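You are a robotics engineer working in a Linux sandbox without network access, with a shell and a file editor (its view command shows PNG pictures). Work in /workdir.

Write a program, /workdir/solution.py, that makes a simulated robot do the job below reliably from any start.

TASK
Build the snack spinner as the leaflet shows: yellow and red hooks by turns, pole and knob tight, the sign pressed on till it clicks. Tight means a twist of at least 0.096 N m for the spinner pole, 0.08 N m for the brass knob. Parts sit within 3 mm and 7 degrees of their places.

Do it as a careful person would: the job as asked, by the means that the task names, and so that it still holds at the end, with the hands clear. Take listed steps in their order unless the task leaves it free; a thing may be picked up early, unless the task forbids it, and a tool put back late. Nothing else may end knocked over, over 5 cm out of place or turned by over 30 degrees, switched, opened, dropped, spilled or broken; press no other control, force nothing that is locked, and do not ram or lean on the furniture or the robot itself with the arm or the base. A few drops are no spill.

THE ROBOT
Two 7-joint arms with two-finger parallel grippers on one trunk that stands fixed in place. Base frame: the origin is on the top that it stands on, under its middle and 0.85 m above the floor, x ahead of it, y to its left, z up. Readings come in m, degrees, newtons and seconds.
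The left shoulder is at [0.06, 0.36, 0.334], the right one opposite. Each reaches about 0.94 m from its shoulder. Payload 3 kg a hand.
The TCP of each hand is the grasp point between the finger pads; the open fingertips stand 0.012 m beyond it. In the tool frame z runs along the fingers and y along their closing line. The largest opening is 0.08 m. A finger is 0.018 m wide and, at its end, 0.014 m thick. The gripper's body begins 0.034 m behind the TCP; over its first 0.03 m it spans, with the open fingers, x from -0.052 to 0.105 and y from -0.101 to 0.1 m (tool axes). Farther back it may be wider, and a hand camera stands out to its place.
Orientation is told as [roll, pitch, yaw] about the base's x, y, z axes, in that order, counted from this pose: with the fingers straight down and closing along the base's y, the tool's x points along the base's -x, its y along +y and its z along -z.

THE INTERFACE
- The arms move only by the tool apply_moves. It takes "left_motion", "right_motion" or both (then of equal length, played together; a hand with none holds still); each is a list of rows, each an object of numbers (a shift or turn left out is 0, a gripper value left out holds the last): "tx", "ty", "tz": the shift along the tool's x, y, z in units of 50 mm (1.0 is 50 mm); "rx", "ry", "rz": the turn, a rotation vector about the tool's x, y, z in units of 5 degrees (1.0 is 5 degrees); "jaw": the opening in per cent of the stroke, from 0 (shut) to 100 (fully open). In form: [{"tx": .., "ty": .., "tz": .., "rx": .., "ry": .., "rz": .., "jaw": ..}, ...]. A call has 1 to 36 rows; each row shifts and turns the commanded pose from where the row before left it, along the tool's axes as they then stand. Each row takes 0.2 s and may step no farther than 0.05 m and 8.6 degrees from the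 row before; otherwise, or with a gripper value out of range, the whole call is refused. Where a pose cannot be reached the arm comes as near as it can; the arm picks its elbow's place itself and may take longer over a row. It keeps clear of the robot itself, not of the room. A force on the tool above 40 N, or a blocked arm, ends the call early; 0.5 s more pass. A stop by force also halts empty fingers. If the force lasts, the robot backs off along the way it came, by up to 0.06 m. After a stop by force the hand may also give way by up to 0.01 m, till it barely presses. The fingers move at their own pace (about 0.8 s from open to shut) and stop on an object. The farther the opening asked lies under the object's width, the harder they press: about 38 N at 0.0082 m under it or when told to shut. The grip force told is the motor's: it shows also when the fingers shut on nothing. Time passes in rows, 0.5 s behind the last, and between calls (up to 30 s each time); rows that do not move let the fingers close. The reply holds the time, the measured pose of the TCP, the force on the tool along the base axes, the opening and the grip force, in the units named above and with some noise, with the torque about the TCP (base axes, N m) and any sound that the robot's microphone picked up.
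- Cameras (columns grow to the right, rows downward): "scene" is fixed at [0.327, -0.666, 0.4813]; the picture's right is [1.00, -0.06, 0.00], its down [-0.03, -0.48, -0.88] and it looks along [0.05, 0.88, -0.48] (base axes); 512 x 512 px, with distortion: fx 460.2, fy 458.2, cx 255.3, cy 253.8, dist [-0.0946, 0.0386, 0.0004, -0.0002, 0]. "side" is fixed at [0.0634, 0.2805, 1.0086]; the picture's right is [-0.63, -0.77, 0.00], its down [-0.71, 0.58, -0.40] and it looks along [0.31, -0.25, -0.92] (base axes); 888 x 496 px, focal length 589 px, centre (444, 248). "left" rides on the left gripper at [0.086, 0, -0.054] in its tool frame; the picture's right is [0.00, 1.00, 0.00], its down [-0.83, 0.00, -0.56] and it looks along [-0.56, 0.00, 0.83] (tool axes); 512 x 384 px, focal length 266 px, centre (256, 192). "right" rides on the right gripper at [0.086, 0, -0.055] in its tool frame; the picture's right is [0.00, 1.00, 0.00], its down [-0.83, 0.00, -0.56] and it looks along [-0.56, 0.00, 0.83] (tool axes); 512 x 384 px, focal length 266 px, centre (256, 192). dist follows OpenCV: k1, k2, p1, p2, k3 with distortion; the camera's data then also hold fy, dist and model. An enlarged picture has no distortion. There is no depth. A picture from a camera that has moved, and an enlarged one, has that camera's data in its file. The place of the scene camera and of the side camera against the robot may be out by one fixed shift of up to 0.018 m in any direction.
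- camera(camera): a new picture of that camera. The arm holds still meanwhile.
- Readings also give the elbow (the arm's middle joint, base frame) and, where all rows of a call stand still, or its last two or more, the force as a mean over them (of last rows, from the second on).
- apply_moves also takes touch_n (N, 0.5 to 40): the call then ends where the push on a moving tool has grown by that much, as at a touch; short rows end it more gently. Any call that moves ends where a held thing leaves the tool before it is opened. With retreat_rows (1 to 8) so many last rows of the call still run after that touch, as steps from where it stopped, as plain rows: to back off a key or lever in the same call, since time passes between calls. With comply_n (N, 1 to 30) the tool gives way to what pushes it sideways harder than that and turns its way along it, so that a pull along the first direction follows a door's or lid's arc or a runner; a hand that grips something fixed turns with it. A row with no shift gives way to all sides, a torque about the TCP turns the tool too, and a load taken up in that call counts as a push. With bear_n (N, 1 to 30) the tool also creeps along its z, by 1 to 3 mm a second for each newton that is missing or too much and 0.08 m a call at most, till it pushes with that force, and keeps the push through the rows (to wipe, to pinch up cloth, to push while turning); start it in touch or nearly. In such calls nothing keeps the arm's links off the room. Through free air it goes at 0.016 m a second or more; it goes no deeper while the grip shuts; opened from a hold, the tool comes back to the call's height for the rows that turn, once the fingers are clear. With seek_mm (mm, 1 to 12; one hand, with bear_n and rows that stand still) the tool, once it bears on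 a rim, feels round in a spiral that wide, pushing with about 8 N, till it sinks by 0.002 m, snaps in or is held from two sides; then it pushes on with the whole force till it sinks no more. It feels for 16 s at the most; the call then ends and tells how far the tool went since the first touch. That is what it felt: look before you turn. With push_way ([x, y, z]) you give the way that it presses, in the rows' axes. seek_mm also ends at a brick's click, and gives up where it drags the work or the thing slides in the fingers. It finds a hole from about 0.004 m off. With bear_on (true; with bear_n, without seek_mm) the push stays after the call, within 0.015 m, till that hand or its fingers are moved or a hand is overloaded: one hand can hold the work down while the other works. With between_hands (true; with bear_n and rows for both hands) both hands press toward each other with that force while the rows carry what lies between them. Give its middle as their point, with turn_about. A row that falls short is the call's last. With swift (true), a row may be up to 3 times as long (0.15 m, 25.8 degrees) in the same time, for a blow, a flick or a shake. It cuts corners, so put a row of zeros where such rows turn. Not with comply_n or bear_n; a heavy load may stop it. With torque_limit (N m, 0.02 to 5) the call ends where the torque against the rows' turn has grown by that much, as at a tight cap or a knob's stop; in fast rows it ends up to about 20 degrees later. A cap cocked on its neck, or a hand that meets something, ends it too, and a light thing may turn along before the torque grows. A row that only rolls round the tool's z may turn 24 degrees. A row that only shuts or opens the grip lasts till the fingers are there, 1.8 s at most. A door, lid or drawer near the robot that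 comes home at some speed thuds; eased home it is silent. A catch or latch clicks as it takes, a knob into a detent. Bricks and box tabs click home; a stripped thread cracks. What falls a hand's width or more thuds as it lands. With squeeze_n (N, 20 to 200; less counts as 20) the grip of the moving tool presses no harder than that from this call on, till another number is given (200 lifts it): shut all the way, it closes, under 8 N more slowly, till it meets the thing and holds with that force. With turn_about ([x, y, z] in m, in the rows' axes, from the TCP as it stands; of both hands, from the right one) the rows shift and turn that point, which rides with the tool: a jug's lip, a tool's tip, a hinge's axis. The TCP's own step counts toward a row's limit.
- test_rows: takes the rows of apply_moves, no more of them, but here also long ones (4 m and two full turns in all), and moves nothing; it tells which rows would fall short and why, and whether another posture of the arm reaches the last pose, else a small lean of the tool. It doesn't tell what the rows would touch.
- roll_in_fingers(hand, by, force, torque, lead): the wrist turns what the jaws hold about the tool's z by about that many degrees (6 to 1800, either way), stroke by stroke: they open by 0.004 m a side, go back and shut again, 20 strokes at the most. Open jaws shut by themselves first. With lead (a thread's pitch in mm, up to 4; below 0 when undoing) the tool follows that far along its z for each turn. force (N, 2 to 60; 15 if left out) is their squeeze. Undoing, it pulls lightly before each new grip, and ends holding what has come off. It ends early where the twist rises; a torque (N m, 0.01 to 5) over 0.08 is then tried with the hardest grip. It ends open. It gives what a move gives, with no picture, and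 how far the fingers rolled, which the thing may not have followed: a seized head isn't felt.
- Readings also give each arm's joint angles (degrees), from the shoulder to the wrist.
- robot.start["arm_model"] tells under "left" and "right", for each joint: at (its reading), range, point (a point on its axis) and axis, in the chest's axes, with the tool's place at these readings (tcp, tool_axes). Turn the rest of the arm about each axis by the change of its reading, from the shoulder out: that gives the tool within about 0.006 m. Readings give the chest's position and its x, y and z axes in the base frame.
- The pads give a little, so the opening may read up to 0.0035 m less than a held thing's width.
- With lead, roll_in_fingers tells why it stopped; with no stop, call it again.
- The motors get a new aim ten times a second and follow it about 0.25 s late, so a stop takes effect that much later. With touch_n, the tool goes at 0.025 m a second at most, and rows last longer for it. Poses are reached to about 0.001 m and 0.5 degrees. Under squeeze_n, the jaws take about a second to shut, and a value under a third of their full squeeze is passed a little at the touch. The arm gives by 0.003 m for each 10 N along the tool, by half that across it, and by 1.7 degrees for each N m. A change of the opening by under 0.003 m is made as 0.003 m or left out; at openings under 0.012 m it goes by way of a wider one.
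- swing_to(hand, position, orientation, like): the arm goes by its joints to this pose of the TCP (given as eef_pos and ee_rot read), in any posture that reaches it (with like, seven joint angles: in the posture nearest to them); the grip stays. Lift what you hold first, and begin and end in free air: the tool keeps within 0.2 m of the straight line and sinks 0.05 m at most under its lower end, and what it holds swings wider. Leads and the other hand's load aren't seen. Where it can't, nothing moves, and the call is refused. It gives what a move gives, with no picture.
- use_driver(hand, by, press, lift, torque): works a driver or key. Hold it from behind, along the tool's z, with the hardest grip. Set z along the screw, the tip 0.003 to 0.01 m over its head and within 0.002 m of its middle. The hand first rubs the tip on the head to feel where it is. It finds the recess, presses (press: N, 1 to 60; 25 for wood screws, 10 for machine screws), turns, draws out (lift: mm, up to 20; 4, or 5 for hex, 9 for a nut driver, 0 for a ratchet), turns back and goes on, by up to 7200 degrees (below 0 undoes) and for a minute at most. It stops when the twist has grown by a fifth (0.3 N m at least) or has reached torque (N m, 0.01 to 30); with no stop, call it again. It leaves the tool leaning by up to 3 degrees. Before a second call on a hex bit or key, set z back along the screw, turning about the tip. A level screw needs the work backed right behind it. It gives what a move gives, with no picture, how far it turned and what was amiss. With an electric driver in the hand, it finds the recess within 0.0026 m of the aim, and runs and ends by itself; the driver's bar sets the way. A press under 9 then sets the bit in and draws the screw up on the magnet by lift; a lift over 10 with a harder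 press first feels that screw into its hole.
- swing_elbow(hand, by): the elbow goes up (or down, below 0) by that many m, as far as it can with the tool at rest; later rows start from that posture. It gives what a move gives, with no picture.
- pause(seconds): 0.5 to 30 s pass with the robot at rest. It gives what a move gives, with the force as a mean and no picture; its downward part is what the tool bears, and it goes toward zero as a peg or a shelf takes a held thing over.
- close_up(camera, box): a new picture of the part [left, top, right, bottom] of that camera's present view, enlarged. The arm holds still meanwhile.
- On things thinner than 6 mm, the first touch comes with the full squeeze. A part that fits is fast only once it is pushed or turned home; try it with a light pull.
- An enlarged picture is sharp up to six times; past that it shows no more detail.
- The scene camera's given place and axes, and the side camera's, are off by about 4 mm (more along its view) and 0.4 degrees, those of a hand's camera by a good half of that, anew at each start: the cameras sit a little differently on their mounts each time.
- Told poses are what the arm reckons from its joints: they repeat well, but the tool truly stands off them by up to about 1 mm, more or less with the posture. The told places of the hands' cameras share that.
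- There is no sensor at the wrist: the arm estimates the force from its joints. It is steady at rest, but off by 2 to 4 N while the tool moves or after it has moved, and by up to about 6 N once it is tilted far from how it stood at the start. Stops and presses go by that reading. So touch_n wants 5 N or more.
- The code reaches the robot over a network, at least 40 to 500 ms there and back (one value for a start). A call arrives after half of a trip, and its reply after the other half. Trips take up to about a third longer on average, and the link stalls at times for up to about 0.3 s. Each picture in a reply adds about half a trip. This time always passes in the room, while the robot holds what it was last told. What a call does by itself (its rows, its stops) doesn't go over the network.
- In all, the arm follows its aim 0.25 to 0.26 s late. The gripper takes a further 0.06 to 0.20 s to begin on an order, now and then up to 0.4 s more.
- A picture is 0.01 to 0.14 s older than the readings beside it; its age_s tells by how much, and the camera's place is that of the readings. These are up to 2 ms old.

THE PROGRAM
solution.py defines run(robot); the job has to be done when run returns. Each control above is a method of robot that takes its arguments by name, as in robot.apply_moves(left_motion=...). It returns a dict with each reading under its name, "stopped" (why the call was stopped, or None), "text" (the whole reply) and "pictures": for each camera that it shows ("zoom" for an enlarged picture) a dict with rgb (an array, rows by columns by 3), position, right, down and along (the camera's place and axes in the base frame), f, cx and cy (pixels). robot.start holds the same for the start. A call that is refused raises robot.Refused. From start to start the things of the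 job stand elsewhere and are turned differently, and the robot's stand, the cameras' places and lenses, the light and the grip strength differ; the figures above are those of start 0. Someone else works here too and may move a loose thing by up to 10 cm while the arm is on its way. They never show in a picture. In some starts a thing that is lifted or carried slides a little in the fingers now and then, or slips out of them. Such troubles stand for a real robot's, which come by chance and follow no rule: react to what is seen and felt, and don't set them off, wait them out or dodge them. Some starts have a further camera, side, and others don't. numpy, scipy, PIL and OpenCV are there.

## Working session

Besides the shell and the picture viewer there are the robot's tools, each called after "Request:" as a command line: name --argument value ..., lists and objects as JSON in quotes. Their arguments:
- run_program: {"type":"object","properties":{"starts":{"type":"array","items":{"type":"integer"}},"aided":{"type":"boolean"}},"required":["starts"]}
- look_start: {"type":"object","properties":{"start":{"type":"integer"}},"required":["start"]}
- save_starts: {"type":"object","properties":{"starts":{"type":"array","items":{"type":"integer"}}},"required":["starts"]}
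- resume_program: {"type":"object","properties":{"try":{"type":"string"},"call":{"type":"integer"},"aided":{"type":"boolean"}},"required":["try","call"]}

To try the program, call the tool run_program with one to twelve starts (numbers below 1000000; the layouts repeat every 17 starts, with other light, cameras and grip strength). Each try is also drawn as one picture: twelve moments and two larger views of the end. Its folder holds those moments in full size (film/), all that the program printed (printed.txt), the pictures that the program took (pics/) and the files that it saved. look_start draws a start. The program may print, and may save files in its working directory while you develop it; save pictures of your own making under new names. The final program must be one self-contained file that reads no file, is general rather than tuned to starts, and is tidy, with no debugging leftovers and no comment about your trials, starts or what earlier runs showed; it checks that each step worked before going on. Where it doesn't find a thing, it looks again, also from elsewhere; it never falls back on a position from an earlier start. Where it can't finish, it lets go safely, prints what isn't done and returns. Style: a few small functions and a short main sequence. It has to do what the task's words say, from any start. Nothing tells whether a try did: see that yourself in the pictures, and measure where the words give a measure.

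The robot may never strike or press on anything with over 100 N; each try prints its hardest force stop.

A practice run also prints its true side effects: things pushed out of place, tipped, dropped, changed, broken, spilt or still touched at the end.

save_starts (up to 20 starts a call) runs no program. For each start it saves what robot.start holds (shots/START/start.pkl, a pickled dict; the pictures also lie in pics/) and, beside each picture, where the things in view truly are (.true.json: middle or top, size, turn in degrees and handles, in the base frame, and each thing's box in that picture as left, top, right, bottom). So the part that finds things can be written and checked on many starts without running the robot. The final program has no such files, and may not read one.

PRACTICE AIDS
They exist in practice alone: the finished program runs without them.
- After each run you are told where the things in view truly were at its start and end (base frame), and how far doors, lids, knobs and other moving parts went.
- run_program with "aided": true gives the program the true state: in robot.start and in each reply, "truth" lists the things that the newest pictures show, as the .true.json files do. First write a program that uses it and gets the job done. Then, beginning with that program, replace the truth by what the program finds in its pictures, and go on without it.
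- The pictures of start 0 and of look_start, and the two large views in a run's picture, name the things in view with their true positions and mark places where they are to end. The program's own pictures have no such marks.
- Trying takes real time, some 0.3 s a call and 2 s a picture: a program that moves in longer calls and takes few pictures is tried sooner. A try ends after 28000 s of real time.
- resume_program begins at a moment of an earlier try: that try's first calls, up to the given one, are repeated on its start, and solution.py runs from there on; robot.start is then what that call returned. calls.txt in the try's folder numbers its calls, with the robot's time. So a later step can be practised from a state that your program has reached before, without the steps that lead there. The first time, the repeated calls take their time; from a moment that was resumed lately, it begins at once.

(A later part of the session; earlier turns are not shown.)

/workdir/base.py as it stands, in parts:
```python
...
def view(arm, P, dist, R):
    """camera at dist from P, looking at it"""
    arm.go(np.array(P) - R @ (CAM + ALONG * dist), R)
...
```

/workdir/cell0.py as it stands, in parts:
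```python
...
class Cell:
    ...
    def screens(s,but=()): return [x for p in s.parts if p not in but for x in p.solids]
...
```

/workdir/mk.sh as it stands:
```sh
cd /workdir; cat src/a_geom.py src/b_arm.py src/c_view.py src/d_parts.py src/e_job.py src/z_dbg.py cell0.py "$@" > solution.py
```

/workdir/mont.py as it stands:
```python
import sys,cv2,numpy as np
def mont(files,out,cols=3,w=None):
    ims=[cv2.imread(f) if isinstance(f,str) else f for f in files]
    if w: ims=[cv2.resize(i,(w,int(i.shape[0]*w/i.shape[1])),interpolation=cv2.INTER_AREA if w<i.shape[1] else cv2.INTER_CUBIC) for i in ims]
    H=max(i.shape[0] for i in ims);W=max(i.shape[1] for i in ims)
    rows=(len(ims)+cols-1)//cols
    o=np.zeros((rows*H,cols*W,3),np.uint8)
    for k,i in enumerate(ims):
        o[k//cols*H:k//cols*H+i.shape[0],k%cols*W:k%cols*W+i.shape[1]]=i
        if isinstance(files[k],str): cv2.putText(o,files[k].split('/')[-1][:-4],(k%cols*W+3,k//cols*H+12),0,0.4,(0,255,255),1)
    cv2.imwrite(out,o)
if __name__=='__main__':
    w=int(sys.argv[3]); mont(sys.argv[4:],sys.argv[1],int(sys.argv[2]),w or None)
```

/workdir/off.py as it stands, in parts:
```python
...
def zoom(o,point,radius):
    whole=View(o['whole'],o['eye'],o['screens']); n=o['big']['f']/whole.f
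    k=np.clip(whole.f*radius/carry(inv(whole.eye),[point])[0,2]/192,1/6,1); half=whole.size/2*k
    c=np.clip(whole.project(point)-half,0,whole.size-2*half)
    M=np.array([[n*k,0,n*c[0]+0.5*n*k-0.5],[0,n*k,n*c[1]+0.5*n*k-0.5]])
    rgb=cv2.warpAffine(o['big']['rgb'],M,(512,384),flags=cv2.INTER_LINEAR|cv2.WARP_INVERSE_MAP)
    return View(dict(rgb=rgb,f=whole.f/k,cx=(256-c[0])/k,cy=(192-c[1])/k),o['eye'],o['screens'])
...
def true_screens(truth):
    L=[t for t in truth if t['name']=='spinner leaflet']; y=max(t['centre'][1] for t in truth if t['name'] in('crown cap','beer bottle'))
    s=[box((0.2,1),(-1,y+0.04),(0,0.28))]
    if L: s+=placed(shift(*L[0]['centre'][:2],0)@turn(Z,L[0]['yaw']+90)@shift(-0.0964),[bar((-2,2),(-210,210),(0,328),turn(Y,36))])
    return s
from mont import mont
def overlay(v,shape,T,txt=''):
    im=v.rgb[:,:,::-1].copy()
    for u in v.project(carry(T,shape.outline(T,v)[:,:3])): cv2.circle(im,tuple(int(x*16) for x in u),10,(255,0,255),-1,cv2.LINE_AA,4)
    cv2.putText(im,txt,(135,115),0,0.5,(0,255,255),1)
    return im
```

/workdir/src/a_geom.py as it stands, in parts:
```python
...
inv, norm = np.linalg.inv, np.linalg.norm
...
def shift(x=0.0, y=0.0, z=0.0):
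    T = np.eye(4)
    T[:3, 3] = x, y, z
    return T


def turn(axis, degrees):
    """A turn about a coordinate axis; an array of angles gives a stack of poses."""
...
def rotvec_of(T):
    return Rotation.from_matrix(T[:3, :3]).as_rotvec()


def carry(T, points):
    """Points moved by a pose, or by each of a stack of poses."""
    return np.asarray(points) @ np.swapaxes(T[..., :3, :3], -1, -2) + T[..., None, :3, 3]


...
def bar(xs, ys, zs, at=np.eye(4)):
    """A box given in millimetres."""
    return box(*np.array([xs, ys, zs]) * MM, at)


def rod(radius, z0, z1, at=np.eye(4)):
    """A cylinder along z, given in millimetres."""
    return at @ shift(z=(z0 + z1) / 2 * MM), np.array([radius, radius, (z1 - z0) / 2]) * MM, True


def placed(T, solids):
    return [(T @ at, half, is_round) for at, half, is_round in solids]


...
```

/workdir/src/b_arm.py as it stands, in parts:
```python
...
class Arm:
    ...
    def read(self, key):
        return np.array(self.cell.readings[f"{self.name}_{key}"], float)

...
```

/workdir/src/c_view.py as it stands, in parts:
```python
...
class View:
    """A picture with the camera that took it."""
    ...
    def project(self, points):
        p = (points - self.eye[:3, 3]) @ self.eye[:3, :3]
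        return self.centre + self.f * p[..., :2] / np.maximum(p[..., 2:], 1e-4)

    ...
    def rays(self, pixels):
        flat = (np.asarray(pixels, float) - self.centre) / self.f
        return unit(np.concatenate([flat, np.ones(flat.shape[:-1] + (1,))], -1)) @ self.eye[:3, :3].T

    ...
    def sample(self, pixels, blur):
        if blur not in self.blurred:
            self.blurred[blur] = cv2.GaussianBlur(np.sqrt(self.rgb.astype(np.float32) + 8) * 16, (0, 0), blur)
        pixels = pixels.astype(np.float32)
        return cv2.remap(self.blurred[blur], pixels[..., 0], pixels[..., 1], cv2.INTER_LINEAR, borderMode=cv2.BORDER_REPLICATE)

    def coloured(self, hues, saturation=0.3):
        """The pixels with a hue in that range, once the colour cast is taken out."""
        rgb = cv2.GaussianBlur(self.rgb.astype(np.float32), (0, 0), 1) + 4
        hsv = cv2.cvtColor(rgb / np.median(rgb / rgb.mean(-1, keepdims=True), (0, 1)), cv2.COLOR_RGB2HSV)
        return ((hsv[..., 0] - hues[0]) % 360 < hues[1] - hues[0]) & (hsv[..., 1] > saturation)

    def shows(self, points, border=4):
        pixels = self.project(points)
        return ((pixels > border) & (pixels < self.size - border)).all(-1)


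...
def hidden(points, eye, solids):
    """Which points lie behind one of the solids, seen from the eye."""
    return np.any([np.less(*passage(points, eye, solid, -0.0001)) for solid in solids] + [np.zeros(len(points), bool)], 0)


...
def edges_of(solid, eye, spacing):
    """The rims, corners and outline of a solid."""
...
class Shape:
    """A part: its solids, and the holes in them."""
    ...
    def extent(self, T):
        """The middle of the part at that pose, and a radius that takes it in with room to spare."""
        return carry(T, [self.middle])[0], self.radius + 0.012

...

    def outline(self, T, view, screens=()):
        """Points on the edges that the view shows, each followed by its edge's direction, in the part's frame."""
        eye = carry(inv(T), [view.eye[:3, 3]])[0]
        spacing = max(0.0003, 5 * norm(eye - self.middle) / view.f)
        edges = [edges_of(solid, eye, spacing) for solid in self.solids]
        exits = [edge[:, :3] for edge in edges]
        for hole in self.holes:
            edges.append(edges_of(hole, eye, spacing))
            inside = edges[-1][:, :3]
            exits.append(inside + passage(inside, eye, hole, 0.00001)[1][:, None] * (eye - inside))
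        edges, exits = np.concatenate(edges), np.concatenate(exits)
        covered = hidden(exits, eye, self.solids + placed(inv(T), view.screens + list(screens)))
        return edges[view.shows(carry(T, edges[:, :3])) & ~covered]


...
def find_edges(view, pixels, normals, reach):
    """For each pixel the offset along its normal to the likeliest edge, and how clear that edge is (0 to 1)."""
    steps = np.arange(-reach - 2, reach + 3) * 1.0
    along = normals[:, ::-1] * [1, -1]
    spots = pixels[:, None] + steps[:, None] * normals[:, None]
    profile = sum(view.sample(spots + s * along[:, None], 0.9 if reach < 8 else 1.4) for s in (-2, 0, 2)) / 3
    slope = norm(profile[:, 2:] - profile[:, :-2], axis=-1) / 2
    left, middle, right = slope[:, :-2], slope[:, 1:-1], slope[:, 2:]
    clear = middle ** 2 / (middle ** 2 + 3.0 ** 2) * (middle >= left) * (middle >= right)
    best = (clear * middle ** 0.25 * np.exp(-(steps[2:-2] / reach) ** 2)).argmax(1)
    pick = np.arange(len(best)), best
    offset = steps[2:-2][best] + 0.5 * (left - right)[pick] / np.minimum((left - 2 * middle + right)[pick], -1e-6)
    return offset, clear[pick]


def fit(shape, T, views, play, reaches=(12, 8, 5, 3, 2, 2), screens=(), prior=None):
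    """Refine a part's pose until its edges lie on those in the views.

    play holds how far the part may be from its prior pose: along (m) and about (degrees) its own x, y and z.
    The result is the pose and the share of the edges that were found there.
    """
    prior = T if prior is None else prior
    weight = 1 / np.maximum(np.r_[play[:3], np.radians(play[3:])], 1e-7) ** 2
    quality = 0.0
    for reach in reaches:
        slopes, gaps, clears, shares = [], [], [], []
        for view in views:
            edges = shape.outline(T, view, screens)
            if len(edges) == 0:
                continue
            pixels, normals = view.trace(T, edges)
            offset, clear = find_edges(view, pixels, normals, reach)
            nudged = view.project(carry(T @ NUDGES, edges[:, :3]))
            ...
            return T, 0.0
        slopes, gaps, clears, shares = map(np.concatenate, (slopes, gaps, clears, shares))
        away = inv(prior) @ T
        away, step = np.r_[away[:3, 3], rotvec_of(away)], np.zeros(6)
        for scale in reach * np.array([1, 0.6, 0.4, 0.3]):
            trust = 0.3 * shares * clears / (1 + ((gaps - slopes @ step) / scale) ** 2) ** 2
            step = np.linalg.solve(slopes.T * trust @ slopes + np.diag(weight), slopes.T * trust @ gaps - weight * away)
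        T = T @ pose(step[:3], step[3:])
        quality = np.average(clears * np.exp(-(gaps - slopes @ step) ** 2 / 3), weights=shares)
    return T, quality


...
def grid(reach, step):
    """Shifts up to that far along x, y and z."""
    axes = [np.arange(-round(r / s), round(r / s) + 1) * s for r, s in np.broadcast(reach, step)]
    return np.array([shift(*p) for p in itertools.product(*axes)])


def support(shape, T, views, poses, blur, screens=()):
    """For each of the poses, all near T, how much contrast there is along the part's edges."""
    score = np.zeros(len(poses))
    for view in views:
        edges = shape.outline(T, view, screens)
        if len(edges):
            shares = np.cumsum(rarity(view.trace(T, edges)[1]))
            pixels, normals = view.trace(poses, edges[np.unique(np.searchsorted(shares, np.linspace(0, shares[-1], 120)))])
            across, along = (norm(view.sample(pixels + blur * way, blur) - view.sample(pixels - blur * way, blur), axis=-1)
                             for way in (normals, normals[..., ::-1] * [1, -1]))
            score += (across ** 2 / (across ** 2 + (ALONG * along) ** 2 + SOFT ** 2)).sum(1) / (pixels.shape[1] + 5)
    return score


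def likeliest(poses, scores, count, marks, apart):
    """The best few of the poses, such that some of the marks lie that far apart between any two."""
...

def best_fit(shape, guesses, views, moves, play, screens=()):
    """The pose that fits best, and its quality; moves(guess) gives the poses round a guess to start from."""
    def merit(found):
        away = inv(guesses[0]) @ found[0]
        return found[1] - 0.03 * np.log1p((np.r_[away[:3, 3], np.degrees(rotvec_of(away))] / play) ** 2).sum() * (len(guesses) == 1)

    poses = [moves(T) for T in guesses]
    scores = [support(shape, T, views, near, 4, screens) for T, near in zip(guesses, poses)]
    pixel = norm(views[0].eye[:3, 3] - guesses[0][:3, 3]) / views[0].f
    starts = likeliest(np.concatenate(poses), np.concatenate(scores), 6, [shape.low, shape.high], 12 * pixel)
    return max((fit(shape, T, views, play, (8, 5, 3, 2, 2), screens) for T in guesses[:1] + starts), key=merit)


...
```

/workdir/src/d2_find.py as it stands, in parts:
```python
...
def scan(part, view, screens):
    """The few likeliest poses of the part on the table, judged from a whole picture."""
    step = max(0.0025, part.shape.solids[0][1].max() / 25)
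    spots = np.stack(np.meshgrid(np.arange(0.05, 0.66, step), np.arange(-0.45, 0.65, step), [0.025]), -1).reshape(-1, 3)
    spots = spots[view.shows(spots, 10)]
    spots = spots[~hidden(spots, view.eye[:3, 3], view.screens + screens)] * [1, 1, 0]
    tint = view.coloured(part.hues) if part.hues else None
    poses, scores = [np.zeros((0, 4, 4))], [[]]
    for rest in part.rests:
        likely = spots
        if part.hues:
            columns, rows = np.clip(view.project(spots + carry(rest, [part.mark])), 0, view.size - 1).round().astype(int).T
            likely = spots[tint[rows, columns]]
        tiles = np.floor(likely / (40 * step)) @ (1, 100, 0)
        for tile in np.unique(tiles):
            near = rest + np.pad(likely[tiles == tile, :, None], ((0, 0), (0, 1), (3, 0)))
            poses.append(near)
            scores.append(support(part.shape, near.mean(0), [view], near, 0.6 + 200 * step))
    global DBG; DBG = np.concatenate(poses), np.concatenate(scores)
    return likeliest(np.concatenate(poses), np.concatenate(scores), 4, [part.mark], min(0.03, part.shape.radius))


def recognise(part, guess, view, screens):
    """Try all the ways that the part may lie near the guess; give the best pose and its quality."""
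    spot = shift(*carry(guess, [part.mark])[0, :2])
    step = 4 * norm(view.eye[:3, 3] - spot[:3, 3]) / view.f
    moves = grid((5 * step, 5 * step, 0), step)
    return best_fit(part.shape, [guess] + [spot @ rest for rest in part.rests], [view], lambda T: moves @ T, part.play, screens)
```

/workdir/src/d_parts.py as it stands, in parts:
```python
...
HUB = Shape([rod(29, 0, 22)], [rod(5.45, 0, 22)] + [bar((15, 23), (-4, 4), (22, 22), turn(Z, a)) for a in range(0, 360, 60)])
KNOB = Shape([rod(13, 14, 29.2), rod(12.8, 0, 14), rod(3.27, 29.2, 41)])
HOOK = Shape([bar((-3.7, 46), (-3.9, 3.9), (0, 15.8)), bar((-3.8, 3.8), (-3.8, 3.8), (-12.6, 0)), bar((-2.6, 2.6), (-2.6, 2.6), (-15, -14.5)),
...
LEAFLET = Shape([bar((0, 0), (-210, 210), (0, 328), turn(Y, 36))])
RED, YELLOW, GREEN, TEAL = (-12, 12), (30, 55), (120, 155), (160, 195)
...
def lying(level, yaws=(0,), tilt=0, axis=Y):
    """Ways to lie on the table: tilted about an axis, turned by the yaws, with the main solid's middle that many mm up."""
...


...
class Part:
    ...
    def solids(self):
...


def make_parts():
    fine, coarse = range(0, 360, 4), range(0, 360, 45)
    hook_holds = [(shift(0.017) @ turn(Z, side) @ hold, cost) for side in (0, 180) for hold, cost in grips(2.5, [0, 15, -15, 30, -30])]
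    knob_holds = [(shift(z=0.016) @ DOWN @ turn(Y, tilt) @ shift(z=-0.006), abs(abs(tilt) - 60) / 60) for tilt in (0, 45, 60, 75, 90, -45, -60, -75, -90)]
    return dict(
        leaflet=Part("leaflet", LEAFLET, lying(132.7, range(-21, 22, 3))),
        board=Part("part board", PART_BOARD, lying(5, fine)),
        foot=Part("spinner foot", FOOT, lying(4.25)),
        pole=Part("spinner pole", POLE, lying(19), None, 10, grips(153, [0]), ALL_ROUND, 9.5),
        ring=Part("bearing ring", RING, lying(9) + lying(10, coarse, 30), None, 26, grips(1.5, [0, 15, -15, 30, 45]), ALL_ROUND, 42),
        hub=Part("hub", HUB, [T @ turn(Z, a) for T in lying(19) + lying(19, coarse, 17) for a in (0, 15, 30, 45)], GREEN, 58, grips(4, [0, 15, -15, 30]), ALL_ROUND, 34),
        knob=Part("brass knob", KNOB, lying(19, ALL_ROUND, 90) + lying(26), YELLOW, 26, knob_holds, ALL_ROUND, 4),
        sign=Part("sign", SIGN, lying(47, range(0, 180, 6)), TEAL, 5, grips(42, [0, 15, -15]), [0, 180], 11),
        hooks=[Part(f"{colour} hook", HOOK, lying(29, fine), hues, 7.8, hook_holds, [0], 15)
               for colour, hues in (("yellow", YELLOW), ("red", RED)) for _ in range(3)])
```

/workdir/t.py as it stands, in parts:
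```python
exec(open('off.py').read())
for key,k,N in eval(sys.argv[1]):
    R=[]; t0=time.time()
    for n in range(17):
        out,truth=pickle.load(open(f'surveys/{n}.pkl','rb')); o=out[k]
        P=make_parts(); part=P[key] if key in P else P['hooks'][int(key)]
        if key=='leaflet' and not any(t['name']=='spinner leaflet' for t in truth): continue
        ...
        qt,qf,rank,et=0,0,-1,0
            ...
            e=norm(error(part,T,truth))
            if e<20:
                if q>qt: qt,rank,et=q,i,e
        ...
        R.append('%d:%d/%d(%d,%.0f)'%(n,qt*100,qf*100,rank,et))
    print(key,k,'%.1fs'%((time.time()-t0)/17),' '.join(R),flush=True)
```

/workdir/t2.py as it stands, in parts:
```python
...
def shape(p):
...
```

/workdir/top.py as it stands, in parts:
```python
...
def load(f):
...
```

View /workdir/pics/sv.png

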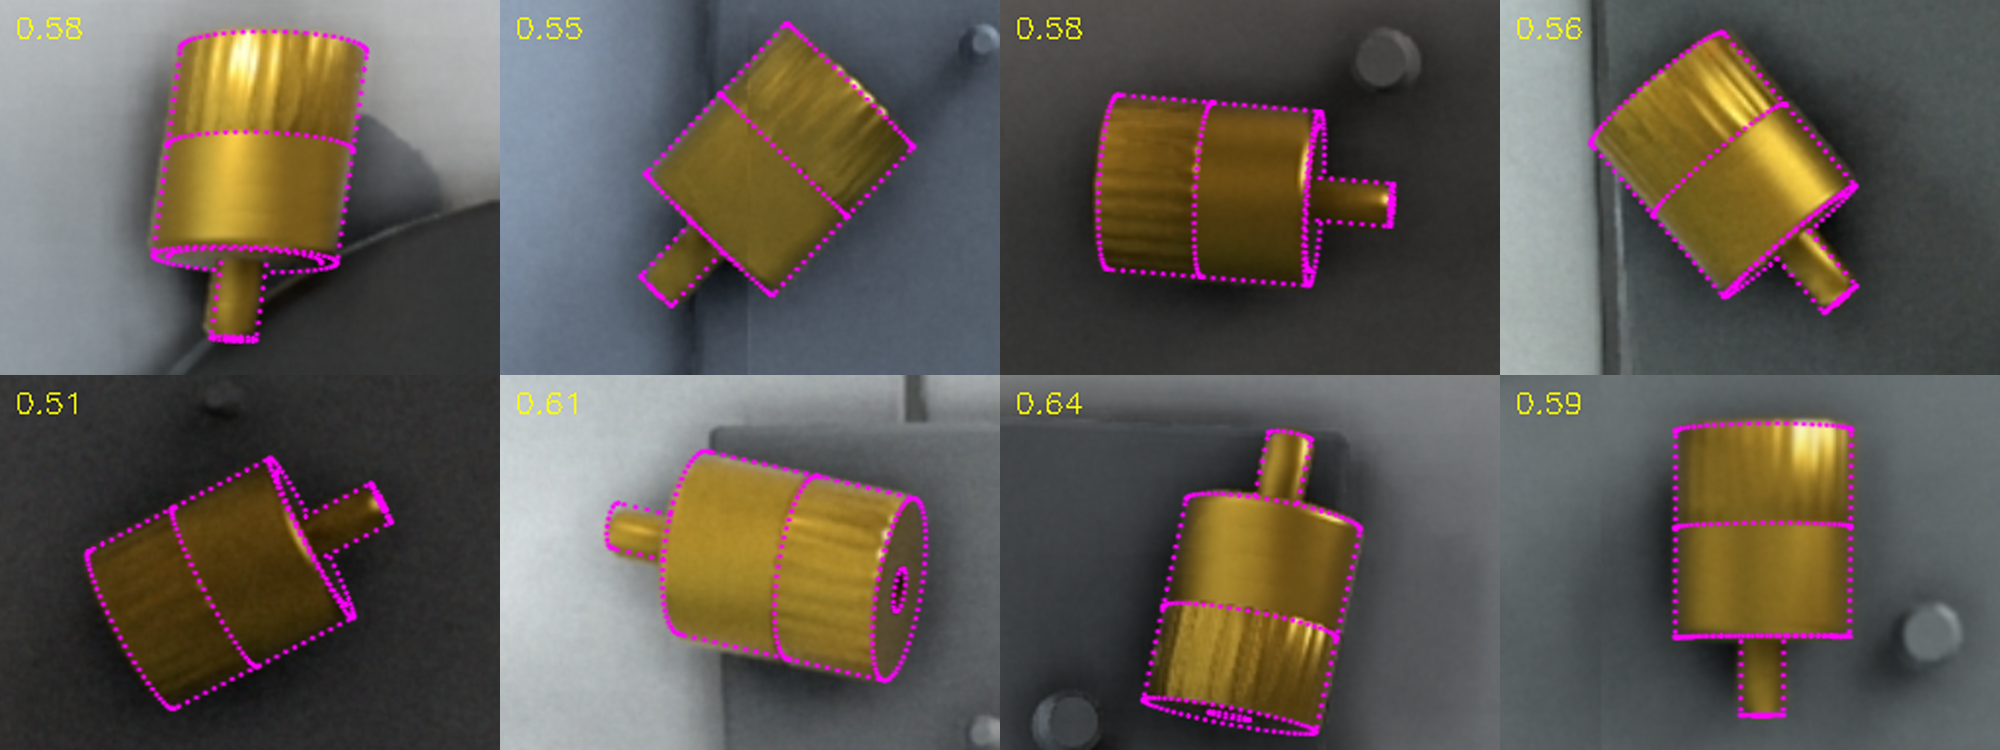

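```bash
cd /workdir && python3 - <<'E'
s=open('src/c_view.py').read()
a=s.index('def best_fit(')
s=s[:a]+'''def fits(shape, guesses, views, moves, play, screens=()):
    """Fit the part from the first guess and from the likeliest of the poses that moves() gives round each guess."""
    poses = [moves(T) for T in guesses]
    scores = [support(shape, T, views, near, 4, screens) for T, near in zip(guesses, poses)]
    pixel = norm(views[0].eye[:3, 3] - carry(guesses[0], [shape.middle])) / views[0].f
    starts = likeliest(np.concatenate(poses), np.concatenate(scores), 6, [shape.low, shape.high], 12 * pixel)
    return [fit(shape, T, views, play, screens) for T in guesses[:1] + starts]


def best_fit(shape, guess, views, poses, play, screens=()):
    """The pose near the guess that fits best, and its quality."""
    def merit(found):
        away = inv(guess) @ found[0]
        return found[1] - 0.03 * np.log1p((np.r_[away[:3, 3], np.degrees(rotvec_of(away))] / play) ** 2).sum()

    return max(fits(shape, [guess], views, lambda _: poses, play, screens), key=merit)


ALONG, SOFT, QA = 2, 10, 2
'''
s=s.replace("def fit(shape, T, views, play, reaches=(12, 8, 5, 3, 2, 2), screens=(), prior=None):","def fit(shape, T, views, play, screens=(), prior=None):").replace("for reach in reaches:","for reach in (8, 5, 3, 2, 2):")
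s=s.replace("quality = np.average(clears * np.exp(-(gaps - slopes @ step) ** 2 / 3), weights=shares)","quality = (clears * np.exp(-(gaps - slopes @ step) ** 2 / 3)) @ shares / (shares.sum() + 10)")
a=s.index("    profile = sum("); b=s.index("    best = (clear")
s=s[:a]+'''    profiles = [view.sample(spots + s * along[:, None], 0.9 if reach < 8 else 1.4) for s in (-2, 0, 2)]
    slope = norm(sum(profile[:, 2:] - profile[:, :-2] for profile in profiles), axis=-1) / 6
    askew = norm(profiles[2] - profiles[0], axis=-1)[:, 2:-2] / 4
    left, middle, right = slope[:, :-2], slope[:, 1:-1], slope[:, 2:]
    clear = middle ** 2 / (middle ** 2 + (QA * askew) ** 2 + 2.5 ** 2) * (middle >= left) * (middle >= right)
'''+s[b:]
open('src/c_view.py','w').write(s)
s=open('src/d_parts.py').read()
s=s.replace("KNOB = Shape([rod(13, 14, 29.2), rod(12.8, 0, 14), rod(3.27, 29.2, 41)])","KNOB = Shape([rod(12.9, 0, 29.2), rod(3.2, 29.2, 40.7)], [rod(3, 0, 0), rod(12.95, 13.8, 13.8)])").replace("lying(26)","lying(20)")
open('src/d_parts.py','w').write(s)
s=open('src/d2_find.py').read()
a=s.index('def recognise')
s=s[:a]+'''def overlap(part, T, view):
    """How well the part at that pose covers a patch of its colour, from 0 to 1."""
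    tint, eye = view.coloured(part.hues)[::3, ::3], view.eye[:3, 3]
    pixels = 3 * np.stack(np.indices(tint.shape)[::-1], -1).reshape(-1, 2)
    inside = hidden(eye + 2 * view.rays(pixels), eye, placed(T, part.shape.solids)).reshape(tint.shape)
    near = cv2.dilate(inside.astype(np.uint8), np.ones((21, 21))) > 0
    return (tint & inside).sum() / (1 + (inside | tint & near).sum())


def recognise(part, guess, view, screens):
    """Try all the ways that the part may lie near the guess; give the best pose and its merit."""
    spot = shift(*carry(guess, [part.mark])[0, :2])
    step = 4 * norm(view.eye[:3, 3] - spot[:3, 3]) / view.f
    moves = grid((5 * step, 5 * step, 0), step)
    found = fits(part.shape, [guess] + [spot @ rest for rest in part.rests], [view], lambda T: moves @ T, part.play, screens)
    return max(((T, quality * (min(1, 0.2 + overlap(part, T, view)) if part.hues else 1)) for T, quality in found), key=lambda f: f[1])
'''
open('src/d2_find.py','w').write(s)
s=open('off.py').read()
s=s.replace("    if L: s+=","    if not L: L=[t for t in things(CUR) if t['name']=='spinner leaflet']\n    s+=")
s+='''
def things(n):
    out={}
    for f in glob.glob(f'shots/{n}/pics/*.true.json'):
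        for t in json.load(open(f))['things']: out[t['name'],tuple(t['centre'])]=t
    return list(out.values())
'''
open('off.py','w').write(s)
s=open('t.py').read()
s=s.replace("for key,k,N in","for key,k,N,QA in").replace("o=out[k]\n","o=out[k]; CUR=n; truth+=[t for t in things(n) if t['name']=='spinner leaflet']\n").replace("print(key,k,","print(key,k,QA,").replace("if e<20:","if e<9:")
open('t.py','w').write(s)
E
export OMP_NUM_THREADS=1; (timeout 570 python3 t.py "[('pole',0,16,0),('pole',0,16,2),('pole',0,16,4),('ring',0,5,0),('ring',0,5,3)]" > /tmp/a.txt) & (timeout 570 python3 t.py "[('knob',0,3,0),('knob',0,3,3),('leaflet',1,3,3),('3',2,8,3),('board',0,2,3)]" > /tmp/b.txt); wait; cat /tmp/a.txt /tmp/b.txt
```

```text
pole 0 0 4.7s 0:64/41(0,1) 1:67/57(0,2) 2:60/36(5,2) 3:63/39(0,2) 4:60/59(2,1) 5:53/66(5,2) 6:62/41(8,2) 7:68/40(0,1) 8:57/42(0,2) 9:59/38(6,5) 10:64/71(2,2) 11:62/38(3,1) 12:47/38(1,2) 13:60/37(0,1) 14:65/35(3,4) 15:62/32(0,3) 16:57/32(2,1)
pole 0 2 4.7s 0:52/31(0,1) 1:58/43(0,2) 2:48/20(5,2) 3:53/26(0,2) 4:48/59(2,1) 5:41/63(5,2) 6:52/25(8,2) 7:61/26(0,1) 8:49/34(0,2) 9:49/26(6,4) 10:53/71(2,2) 11:51/27(3,1) 12:36/28(1,5) 13:49/25(0,1) 14:50/25(3,4) 15:52/22(0,3) 16:47/22(2,1)
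pole 0 4 4.6s 0:43/23(0,1) 1:49/42(0,2) 2:38/13(5,2) 3:44/20(0,2) 4:37/57(2,1) 5:32/62(5,2) 6:43/20(8,2) 7:53/24(0,1) 8:41/29(0,2) 9:39/19(6,4) 10:44/70(2,2) 11:42/22(3,1) 12:28/21(1,5) 13:40/18(0,3) 14:39/20(3,4) 15:43/18(0,3) 16:38/20(2,1)
ring 0 0 6.6s 0:63/31(0,4) 1:66/37(0,3) 2:71/31(0,2) 3:61/39(0,2) 4:58/35(0,5) 5:58/32(0,4) 6:57/37(0,4) 7:68/37(0,4) 8:65/41(0,2) 9:75/32(0,2) 10:73/41(0,1) 11:56/30(0,3) 12:68/33(0,2) 13:69/36(0,4) 14:68/36(0,8) 15:78/38(0,3) 16:67/32(0,6)
ring 0 3 6.7s 0:57/25(0,4) 1:61/31(0,3) 2:63/23(0,2) 3:58/32(0,2) 4:54/22(0,6) 5:53/20(0,4) 6:55/31(0,4) 7:63/29(0,4) 8:62/26(0,2) 9:66/25(0,2) 10:69/30(0,1) 11:52/20(0,3) 12:63/30(0,2) 13:62/26(0,4) 14:65/31(0,8) 15:71/29(0,2) 16:64/25(0,6)
knob 0 0 2.3s 0:42/14(0,5) 1:50/0(0,4) 2:31/7(0,4) 3:48/16(0,6) 4:49/20(0,6) 5:31/10(0,6) 6:60/8(0,5) 7:51/0(0,5) 8:50/16(0,4) 9:59/14(0,5) 10:65/0(0,5) 11:50/13(0,6) 12:51/18(0,5) 13:54/0(0,4) 14:60/17(0,6) 15:46/0(0,5) 16:62/0(0,5)
knob 0 3 2.3s 0:31/6(0,5) 1:31/0(0,4) 2:16/12(0,4) 3:29/6(0,6) 4:26/11(0,4) 5:14/26(1,3) 6:42/4(0,5) 7:39/0(0,4) 8:32/11(0,4) 9:41/7(0,4) 10:45/5(0,5) 11:32/6(0,5) 12:32/13(0,4) 13:38/14(0,4) 14:42/8(0,5) 15:28/0(0,5) 16:40/0(0,4)
leaflet 1 3 2.7s 0:0/43(-1,0) 1:47/39(1,6) 2:40/38(0,5) 3:39/24(0,7) 4:41/40(0,5) 5:44/23(0,4) 6:45/24(0,4) 7:40/51(0,3) 8:41/19(0,4) 9:43/22(0,8) 10:51/20(0,5) 11:47/37(0,4) 12:50/24(1,6) 13:38/42(2,2) 14:47/15(1,1) 15:44/17(1,3) 16:50/28(0,3)
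3 2 3 13.1s 0:38/18(4,2) 1:40/15(0,4) 2:37/11(4,2) 3:33/12(4,3) 4:34/13(6,1) 5:31/13(7,3) 6:33/19(6,3) 7:38/12(1,2) 8:34/13(3,3) 9:31/30(7,3) 10:34/13(6,2) 11:26/15(7,2) 12:37/17(5,2) 13:35/13(4,1) 14:36/16(2,1) 15:33/12(6,2) 16:33/18(0,2)
```

```bash
cd /workdir && python3 - <<'E'
s=open('src/c_view.py').read()
s=s.replace("np.linspace(0, shares[-1], 120)","np.linspace(0, shares[-1], 80)").replace("ALONG, SOFT, QA = 2, 10, 2","ALONG, SOFT, QA = 2, 10, 1.5")
s=s.replace('''    def outline(self''','''    def exposed(self, T, view, screens):
        """The share of the part that lies in the view and behind none of the screens."""
        points = carry(T, np.concatenate([edges_of(solid, np.zeros(3), self.radius / 10)[:, :3] for solid in self.solids]))
        return np.mean(view.shows(points) & ~hidden(points, view.eye[:3, 3], view.screens + screens))

    def outline(self''')
open('src/c_view.py','w').write(s)
s=open('src/d_parts.py').read()
s=s.replace("lying(5, fine)","lying(5, range(0, 360, 6))")
open('src/d_parts.py','w').write(s)
s=open('src/d2_find.py').read()
s=s.replace("part.shape.solids[0][1].max() / 25","part.shape.solids[0][1].max() / 18")
s=s.replace('''    return max(((T, quality * (min(1, 0.2 + overlap(part, T, view)) if part.hues else 1)) for T, quality in found), key=lambda f: f[1])''',
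'''    merits = [quality * min(1, part.shape.exposed(T, view, screens) / 0.7) ** 2 * (0.4 + overlap(part, T, view) if part.hues else 1)
              for T, quality in found]
    return found[np.argmax(merits)][0], max(merits)''')
open('src/d2_find.py','w').write(s)
E
export OMP_NUM_THREADS=1; (timeout 570 python3 t.py "[('pole',0,16,1.5),('pole',1,16,1.5),('knob',0,3,1.5),('sign',0,3,1.5),('hub',0,4,1.5),('foot',0,2,1.5)]" > /tmp/a.txt) & (timeout 570 python3 t.py "[('leaflet',1,3,1.5),('board',0,3,1.5),('0',2,6,1.5)]" > /tmp/b.txt); wait; cat /tmp/a.txt /tmp/b.txt
```

```text
pole 0 1.5 4.7s 0:55/20(0,1) 1:60/29(0,2) 2:50/22(5,2) 3:56/26(0,2) 4:50/22(2,1) 5:44/26(5,2) 6:54/26(11,2) 7:63/24(0,1) 8:52/30(0,2) 9:52/22(9,4) 10:56/25(1,2) 11:54/29(4,1) 12:39/21(1,2) 13:51/20(0,1) 14:54/24(5,4) 15:54/22(0,3) 16:49/22(2,1)
pole 1 1.5 5.1s 0:43/31(5,1) 1:43/21(4,2) 2:45/19(3,2) 3:44/20(2,3) 4:26/24(2,5) 5:31/18(4,2) 6:42/26(4,3) 7:46/26(1,2) 8:33/19(2,2) 9:40/23(8,3) 10:41/25(6,2) 11:28/18(5,3) 12:40/21(2,1) 13:46/22(4,2) 14:50/28(2,3) 15:51/28(4,3) 16:36/24(4,4)
knob 0 1.5 2.3s 0:48/8(0,5) 1:52/0(0,4) 2:26/17(0,4) 3:46/15(0,6) 4:46/19(0,5) 5:49/11(0,5) 6:70/1(0,5) 7:58/0(0,5) 8:52/18(0,4) 9:63/13(0,4) 10:74/10(0,5) 11:52/11(0,5) 12:54/18(0,4) 13:60/0(0,5) 14:65/0(0,5) 15:45/0(0,5) 16:68/0(0,5)
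sign 0 1.5 3.5s 0:67/19(0,5) 1:71/22(0,4) 2:68/17(0,2) 3:71/17(0,4) 4:66/19(0,2) 5:61/20(0,3) 6:73/15(0,2) 7:70/17(0,1) 8:63/14(0,6) 9:72/17(0,4) 10:70/25(0,2) 11:62/14(0,2) 12:70/19(0,2) 13:71/18(0,2) 14:71/33(0,4) 15:64/21(0,4) 16:79/19(0,2)
hub 0 1.5 2.9s 0:100/0(0,1) 1:100/0(0,1) 2:101/0(0,1) 3:98/0(0,2) 4:88/0(0,1) 5:92/0(0,1) 6:103/10(0,2) 7:107/10(0,1) 8:89/9(0,1) 9:103/0(0,1) 10:104/8(0,1) 11:77/9(0,2) 12:103/0(0,0) 13:99/9(0,1) 14:106/13(0,2) 15:101/0(0,2) 16:108/8(0,2)
foot 0 1.5 1.2s 0:69/16(0,1) 1:58/16(0,1) 2:61/14(0,0) 3:71/16(0,0) 4:69/11(0,0) 5:58/15(0,2) 6:68/10(0,1) 7:56/12(0,3) 8:56/0(0,4) 9:72/18(0,1) 10:54/16(0,2) 11:63/18(0,1) 12:71/16(0,0) 13:56/17(0,4) 14:66/17(0,2) 15:60/13(0,4) 16:64/14(0,2)
leaflet 1 1.5 1.6s 0:45/22(0,9) 1:50/30(1,6) 2:42/1(2,5) 3:42/27(0,6) 4:44/30(1,4) 5:45/23(1,4) 6:47/26(0,4) 7:43/30(1,3) 8:44/21(1,4) 9:46/3(0,6) 10:0/26(-1,0) 11:47/24(0,4) 12:51/17(2,5) 13:42/4(0,1) 14:48/16(0,1) 15:0/3(-1,0) 16:53/21(0,4)
board 0 1.5 13.1s 0:32/16(0,4) 1:30/0(0,1) 2:0/3(-1,0) 3:31/22(0,4) 4:33/18(2,3) 5:0/15(-1,0) 6:37/20(0,3) 7:0/1(-1,0) 8:31/1(1,3) 9:34/19(1,2) 10:39/12(1,1) 11:37/24(0,3) 12:36/16(0,0) 13:34/29(0,3) 14:0/28(-1,0) 15:29/11(2,3) 16:42/15(1,3)
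0 2 1.5 11.3s 0:61/15(0,2) 1:61/26(1,3) 2:59/10(2,3) 3:55/22(0,3) 4:50/10(0,1) 5:49/38(1,3) 6:55/10(2,2) 7:58/41(0,2) 8:57/41(2,2) 9:52/14(2,3) 10:53/8(0,2) 11:50/37(1,1) 12:54/13(1,2) 13:59/16(0,2) 14:54/9(0,1) 15:52/11(0,1) 16:52/29(2,2)
```

```bash
cd /workdir && sed -i "s/cv2.putText(im,txt,(135,115)/cv2.putText(im,txt,(135,115) if small else (5,15)/; s/def overlay(v,shape,T,txt=''):/def overlay(v,shape,T,txt='',small=0):/" off.py && cat > t2.py <<'E'
exec(open('off.py').read())
ims=[]
for key,n,k in (('board',2,0),('board',7,0),('leaflet',15,1),('knob',2,0)):
    CUR=n
    out,truth=pickle.load(open(f'surveys/{n}.pkl','rb')); o=out[k]
    part=make_parts()[key]; v=View(o['whole'],o['eye'],o['screens']); scr=true_screens(truth)[:1 if key=='leaflet' else 2]
    scan(part,v,scr); gs=likeliest(*DBG,8,[part.mark],min(0.03,part.shape.radius))
    im=v.rgb[:,:,::-1].copy(); r=[]
    for i,g in enumerate(gs):
        if i<3:
            for u in v.project(carry(g,part.shape.outline(g,v)[:,:3])): cv2.circle(im,tuple(int(x) for x in u),1,[(0,0,255),(0,255,0),(255,0,0)][i],-1)
        z=zoom(o,*part.shape.extent(g)); r.append((*recognise(part,g,z,scr),z,i))
    T,q,z,i=max(r,key=lambda x:x[1]); ims+=[im,overlay(z,part.shape,T,'%d q%.2f rank %d'%(n,q,i))]
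    if key=='knob': ims[-2]=z.coloured(YELLOW)[...,None].repeat(3,2).astype(np.uint8)*255
mont(ims,'pics/sv.png',4,500)
E
python3 t2.py
```

```text
(no output)
```

View /workdir/pics/sv.png

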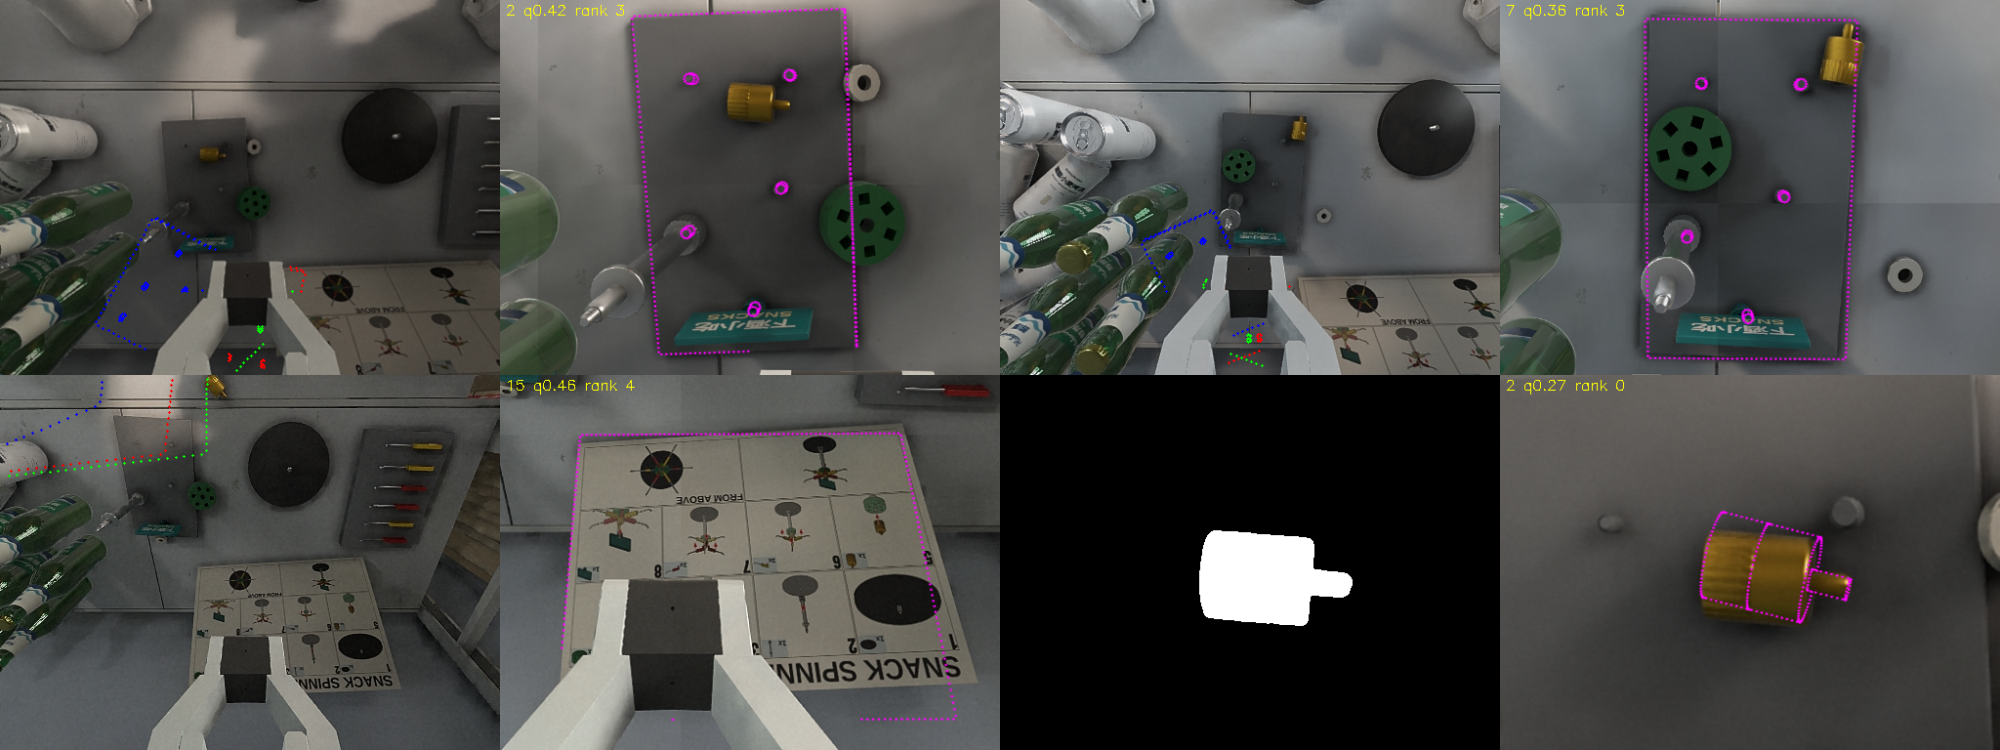

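```bash
cd /workdir && cat > t2.py <<'E'
exec(open('off.py').read())
D=[]
for n in (1,3,6,9,10,12,15,16):
    out,truth=pickle.load(open(f'surveys/{n}.pkl','rb')); o=out[1]
    t=[t for t in things(n) if t['name']=='spinner leaflet'][0]
    T=shift(*t['centre'][:2],0)@turn(Z,t['yaw']+90)@shift(-0.0964)
    D.append((T,zoom(o,*LEAFLET.extent(T)))); print(n,t)
mont([overlay(z,LEAFLET,T) for T,z in D],'pics/sv.png',4,500)
E
python3 t2.py
```

```text
1 {'name': 'spinner leaflet', 'centre': [0.638, 0.128, 0.133], 'size': [0.42, 0.193, 0.265], 'yaw': -90.0, 'tilt': 0, 'foot_top_z': [0.0, 0.265], 'box': [0, 180, 178, 384]}
3 {'name': 'spinner leaflet', 'centre': [0.62, 0.066, 0.133], 'size': [0.42, 0.193, 0.265], 'yaw': -88.0, 'tilt': 0, 'foot_top_z': [0.0, 0.265], 'box': [0, 148, 154, 362]}
6 {'name': 'spinner leaflet', 'centre': [0.634, 0.108, 0.133], 'size': [0.42, 0.193, 0.265], 'yaw': -92.0, 'tilt': 0, 'foot_top_z': [0.0, 0.265], 'box': [0, 199, 156, 384]}
9 {'name': 'spinner leaflet', 'centre': [0.624, 0.095, 0.133], 'size': [0.42, 0.193, 0.265], 'yaw': -93.0, 'tilt': 0, 'foot_top_z': [0.0, 0.265], 'box': [0, 160, 150, 384]}
10 {'name': 'spinner leaflet', 'centre': [0.599, 0.099, 0.133], 'size': [0.42, 0.193, 0.265], 'yaw': -90.0, 'tilt': 0, 'foot_top_z': [0.0, 0.265], 'box': [0, 181, 166, 384]}
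12 {'name': 'spinner leaflet', 'centre': [0.63, 0.059, 0.133], 'size': [0.42, 0.193, 0.265], 'yaw': -88.0, 'tilt': 0, 'foot_top_z': [0.0, 0.265], 'box': [0, 150, 211, 373]}
15 {'name': 'spinner leaflet', 'centre': [0.627, 0.13, 0.133], 'size': [0.42, 0.193, 0.265], 'yaw': -86.0, 'tilt': 0, 'foot_top_z': [0.0, 0.265], 'box': [0, 133, 179, 384]}
16 {'name': 'spinner leaflet', 'centre': [0.613, 0.071, 0.133], 'size': [0.42, 0.193, 0.265], 'yaw': -83.0, 'tilt': 0, 'foot_top_z': [0.0, 0.265], 'box': [0, 133, 194, 358]}
```

View /workdir/pics/sv.png

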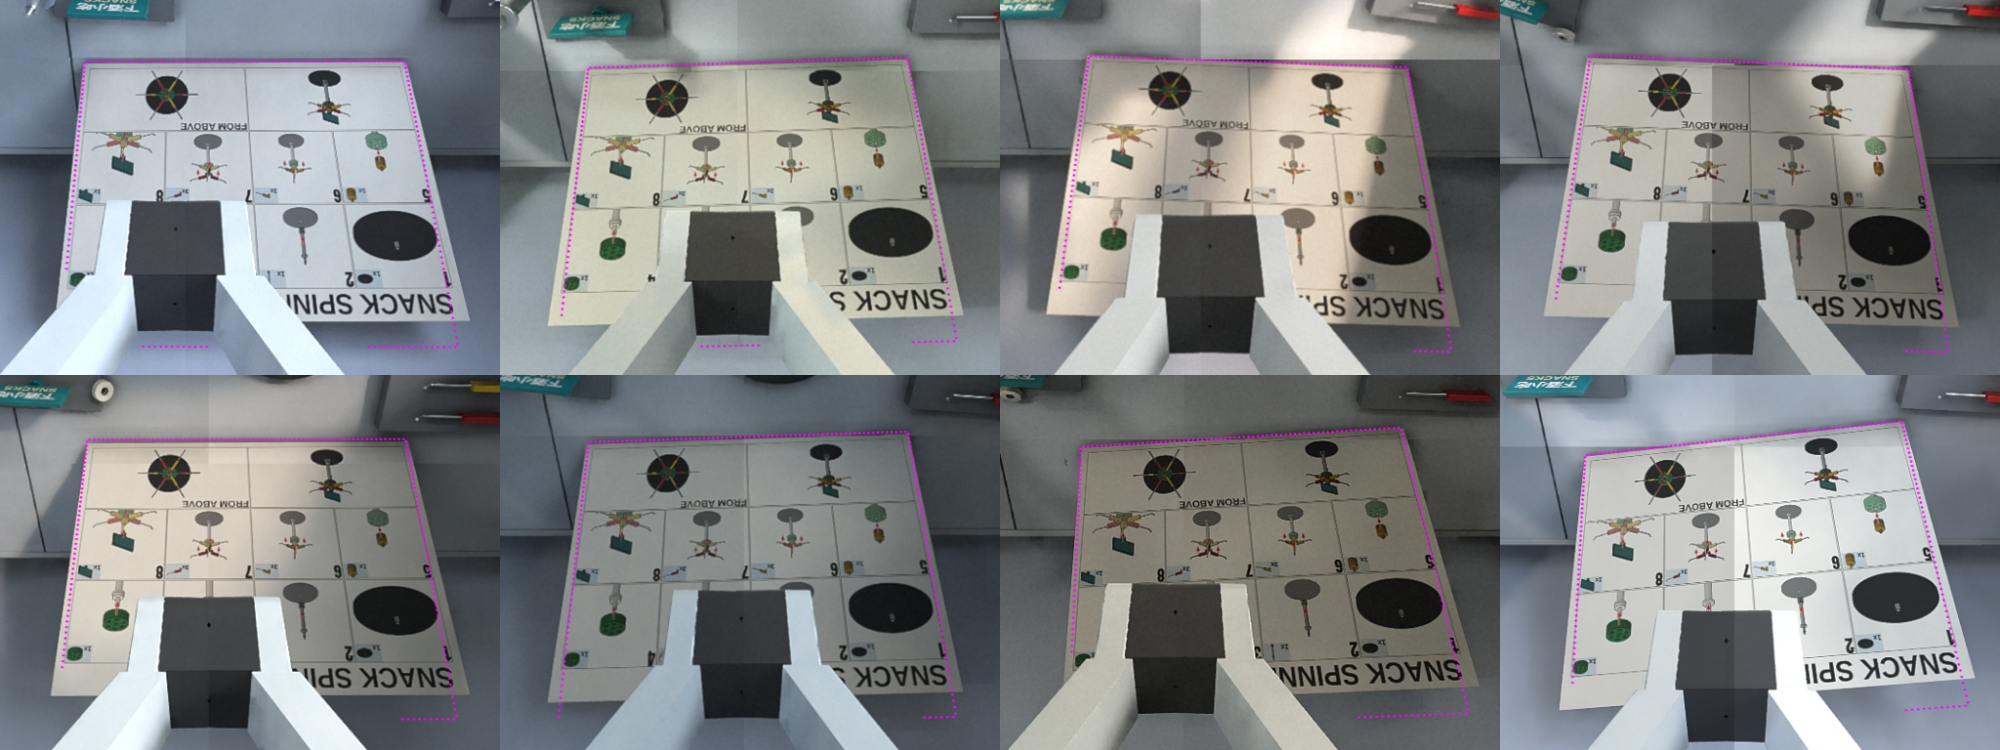

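```bash
cd /workdir && cat >> t2.py <<'E'
for L,a in ((297,27),(297,26),(297,28),(292,25),(300,28),(305,30)):
    sh=Shape([bar((0,0),(-210,210),(0,L),turn(Y,a))])
    r=[fit(sh,T,[z],np.array([.005,.005,.0005,.02,.02,1])) for T,z in D]
    print(L,a,np.round([q for _,q in r],2),np.mean([(inv(d[0])@x[0])[:3,3] for x,d in zip(r,D)],0)*1000)
E
python3 t2.py | tail -6
```

```text
297 27 [0.61 0.58 0.6  0.57 0.62 0.6  0.6  0.57] [ 2.51579722 -0.37503142  0.02142522]
297 26 [0.55 0.52 0.55 0.51 0.55 0.53 0.53 0.49] [ 2.51846557 -0.20233452  0.0149066 ]
297 28 [0.68 0.67 0.67 0.66 0.67 0.68 0.67 0.67] [ 2.48400717 -0.47772694  0.02434814]
292 25 [0.5  0.47 0.5  0.46 0.51 0.48 0.47 0.44] [ 2.5088338  -0.05635855  0.01425193]
300 28 [0.65 0.65 0.65 0.64 0.66 0.67 0.63 0.65] [ 2.48200741 -0.49010001  0.02170367]
305 30 [0.61 0.56 0.64 0.6  0.64 0.57 0.62 0.55] [0.89608766 0.3763515  0.046877  ]
```

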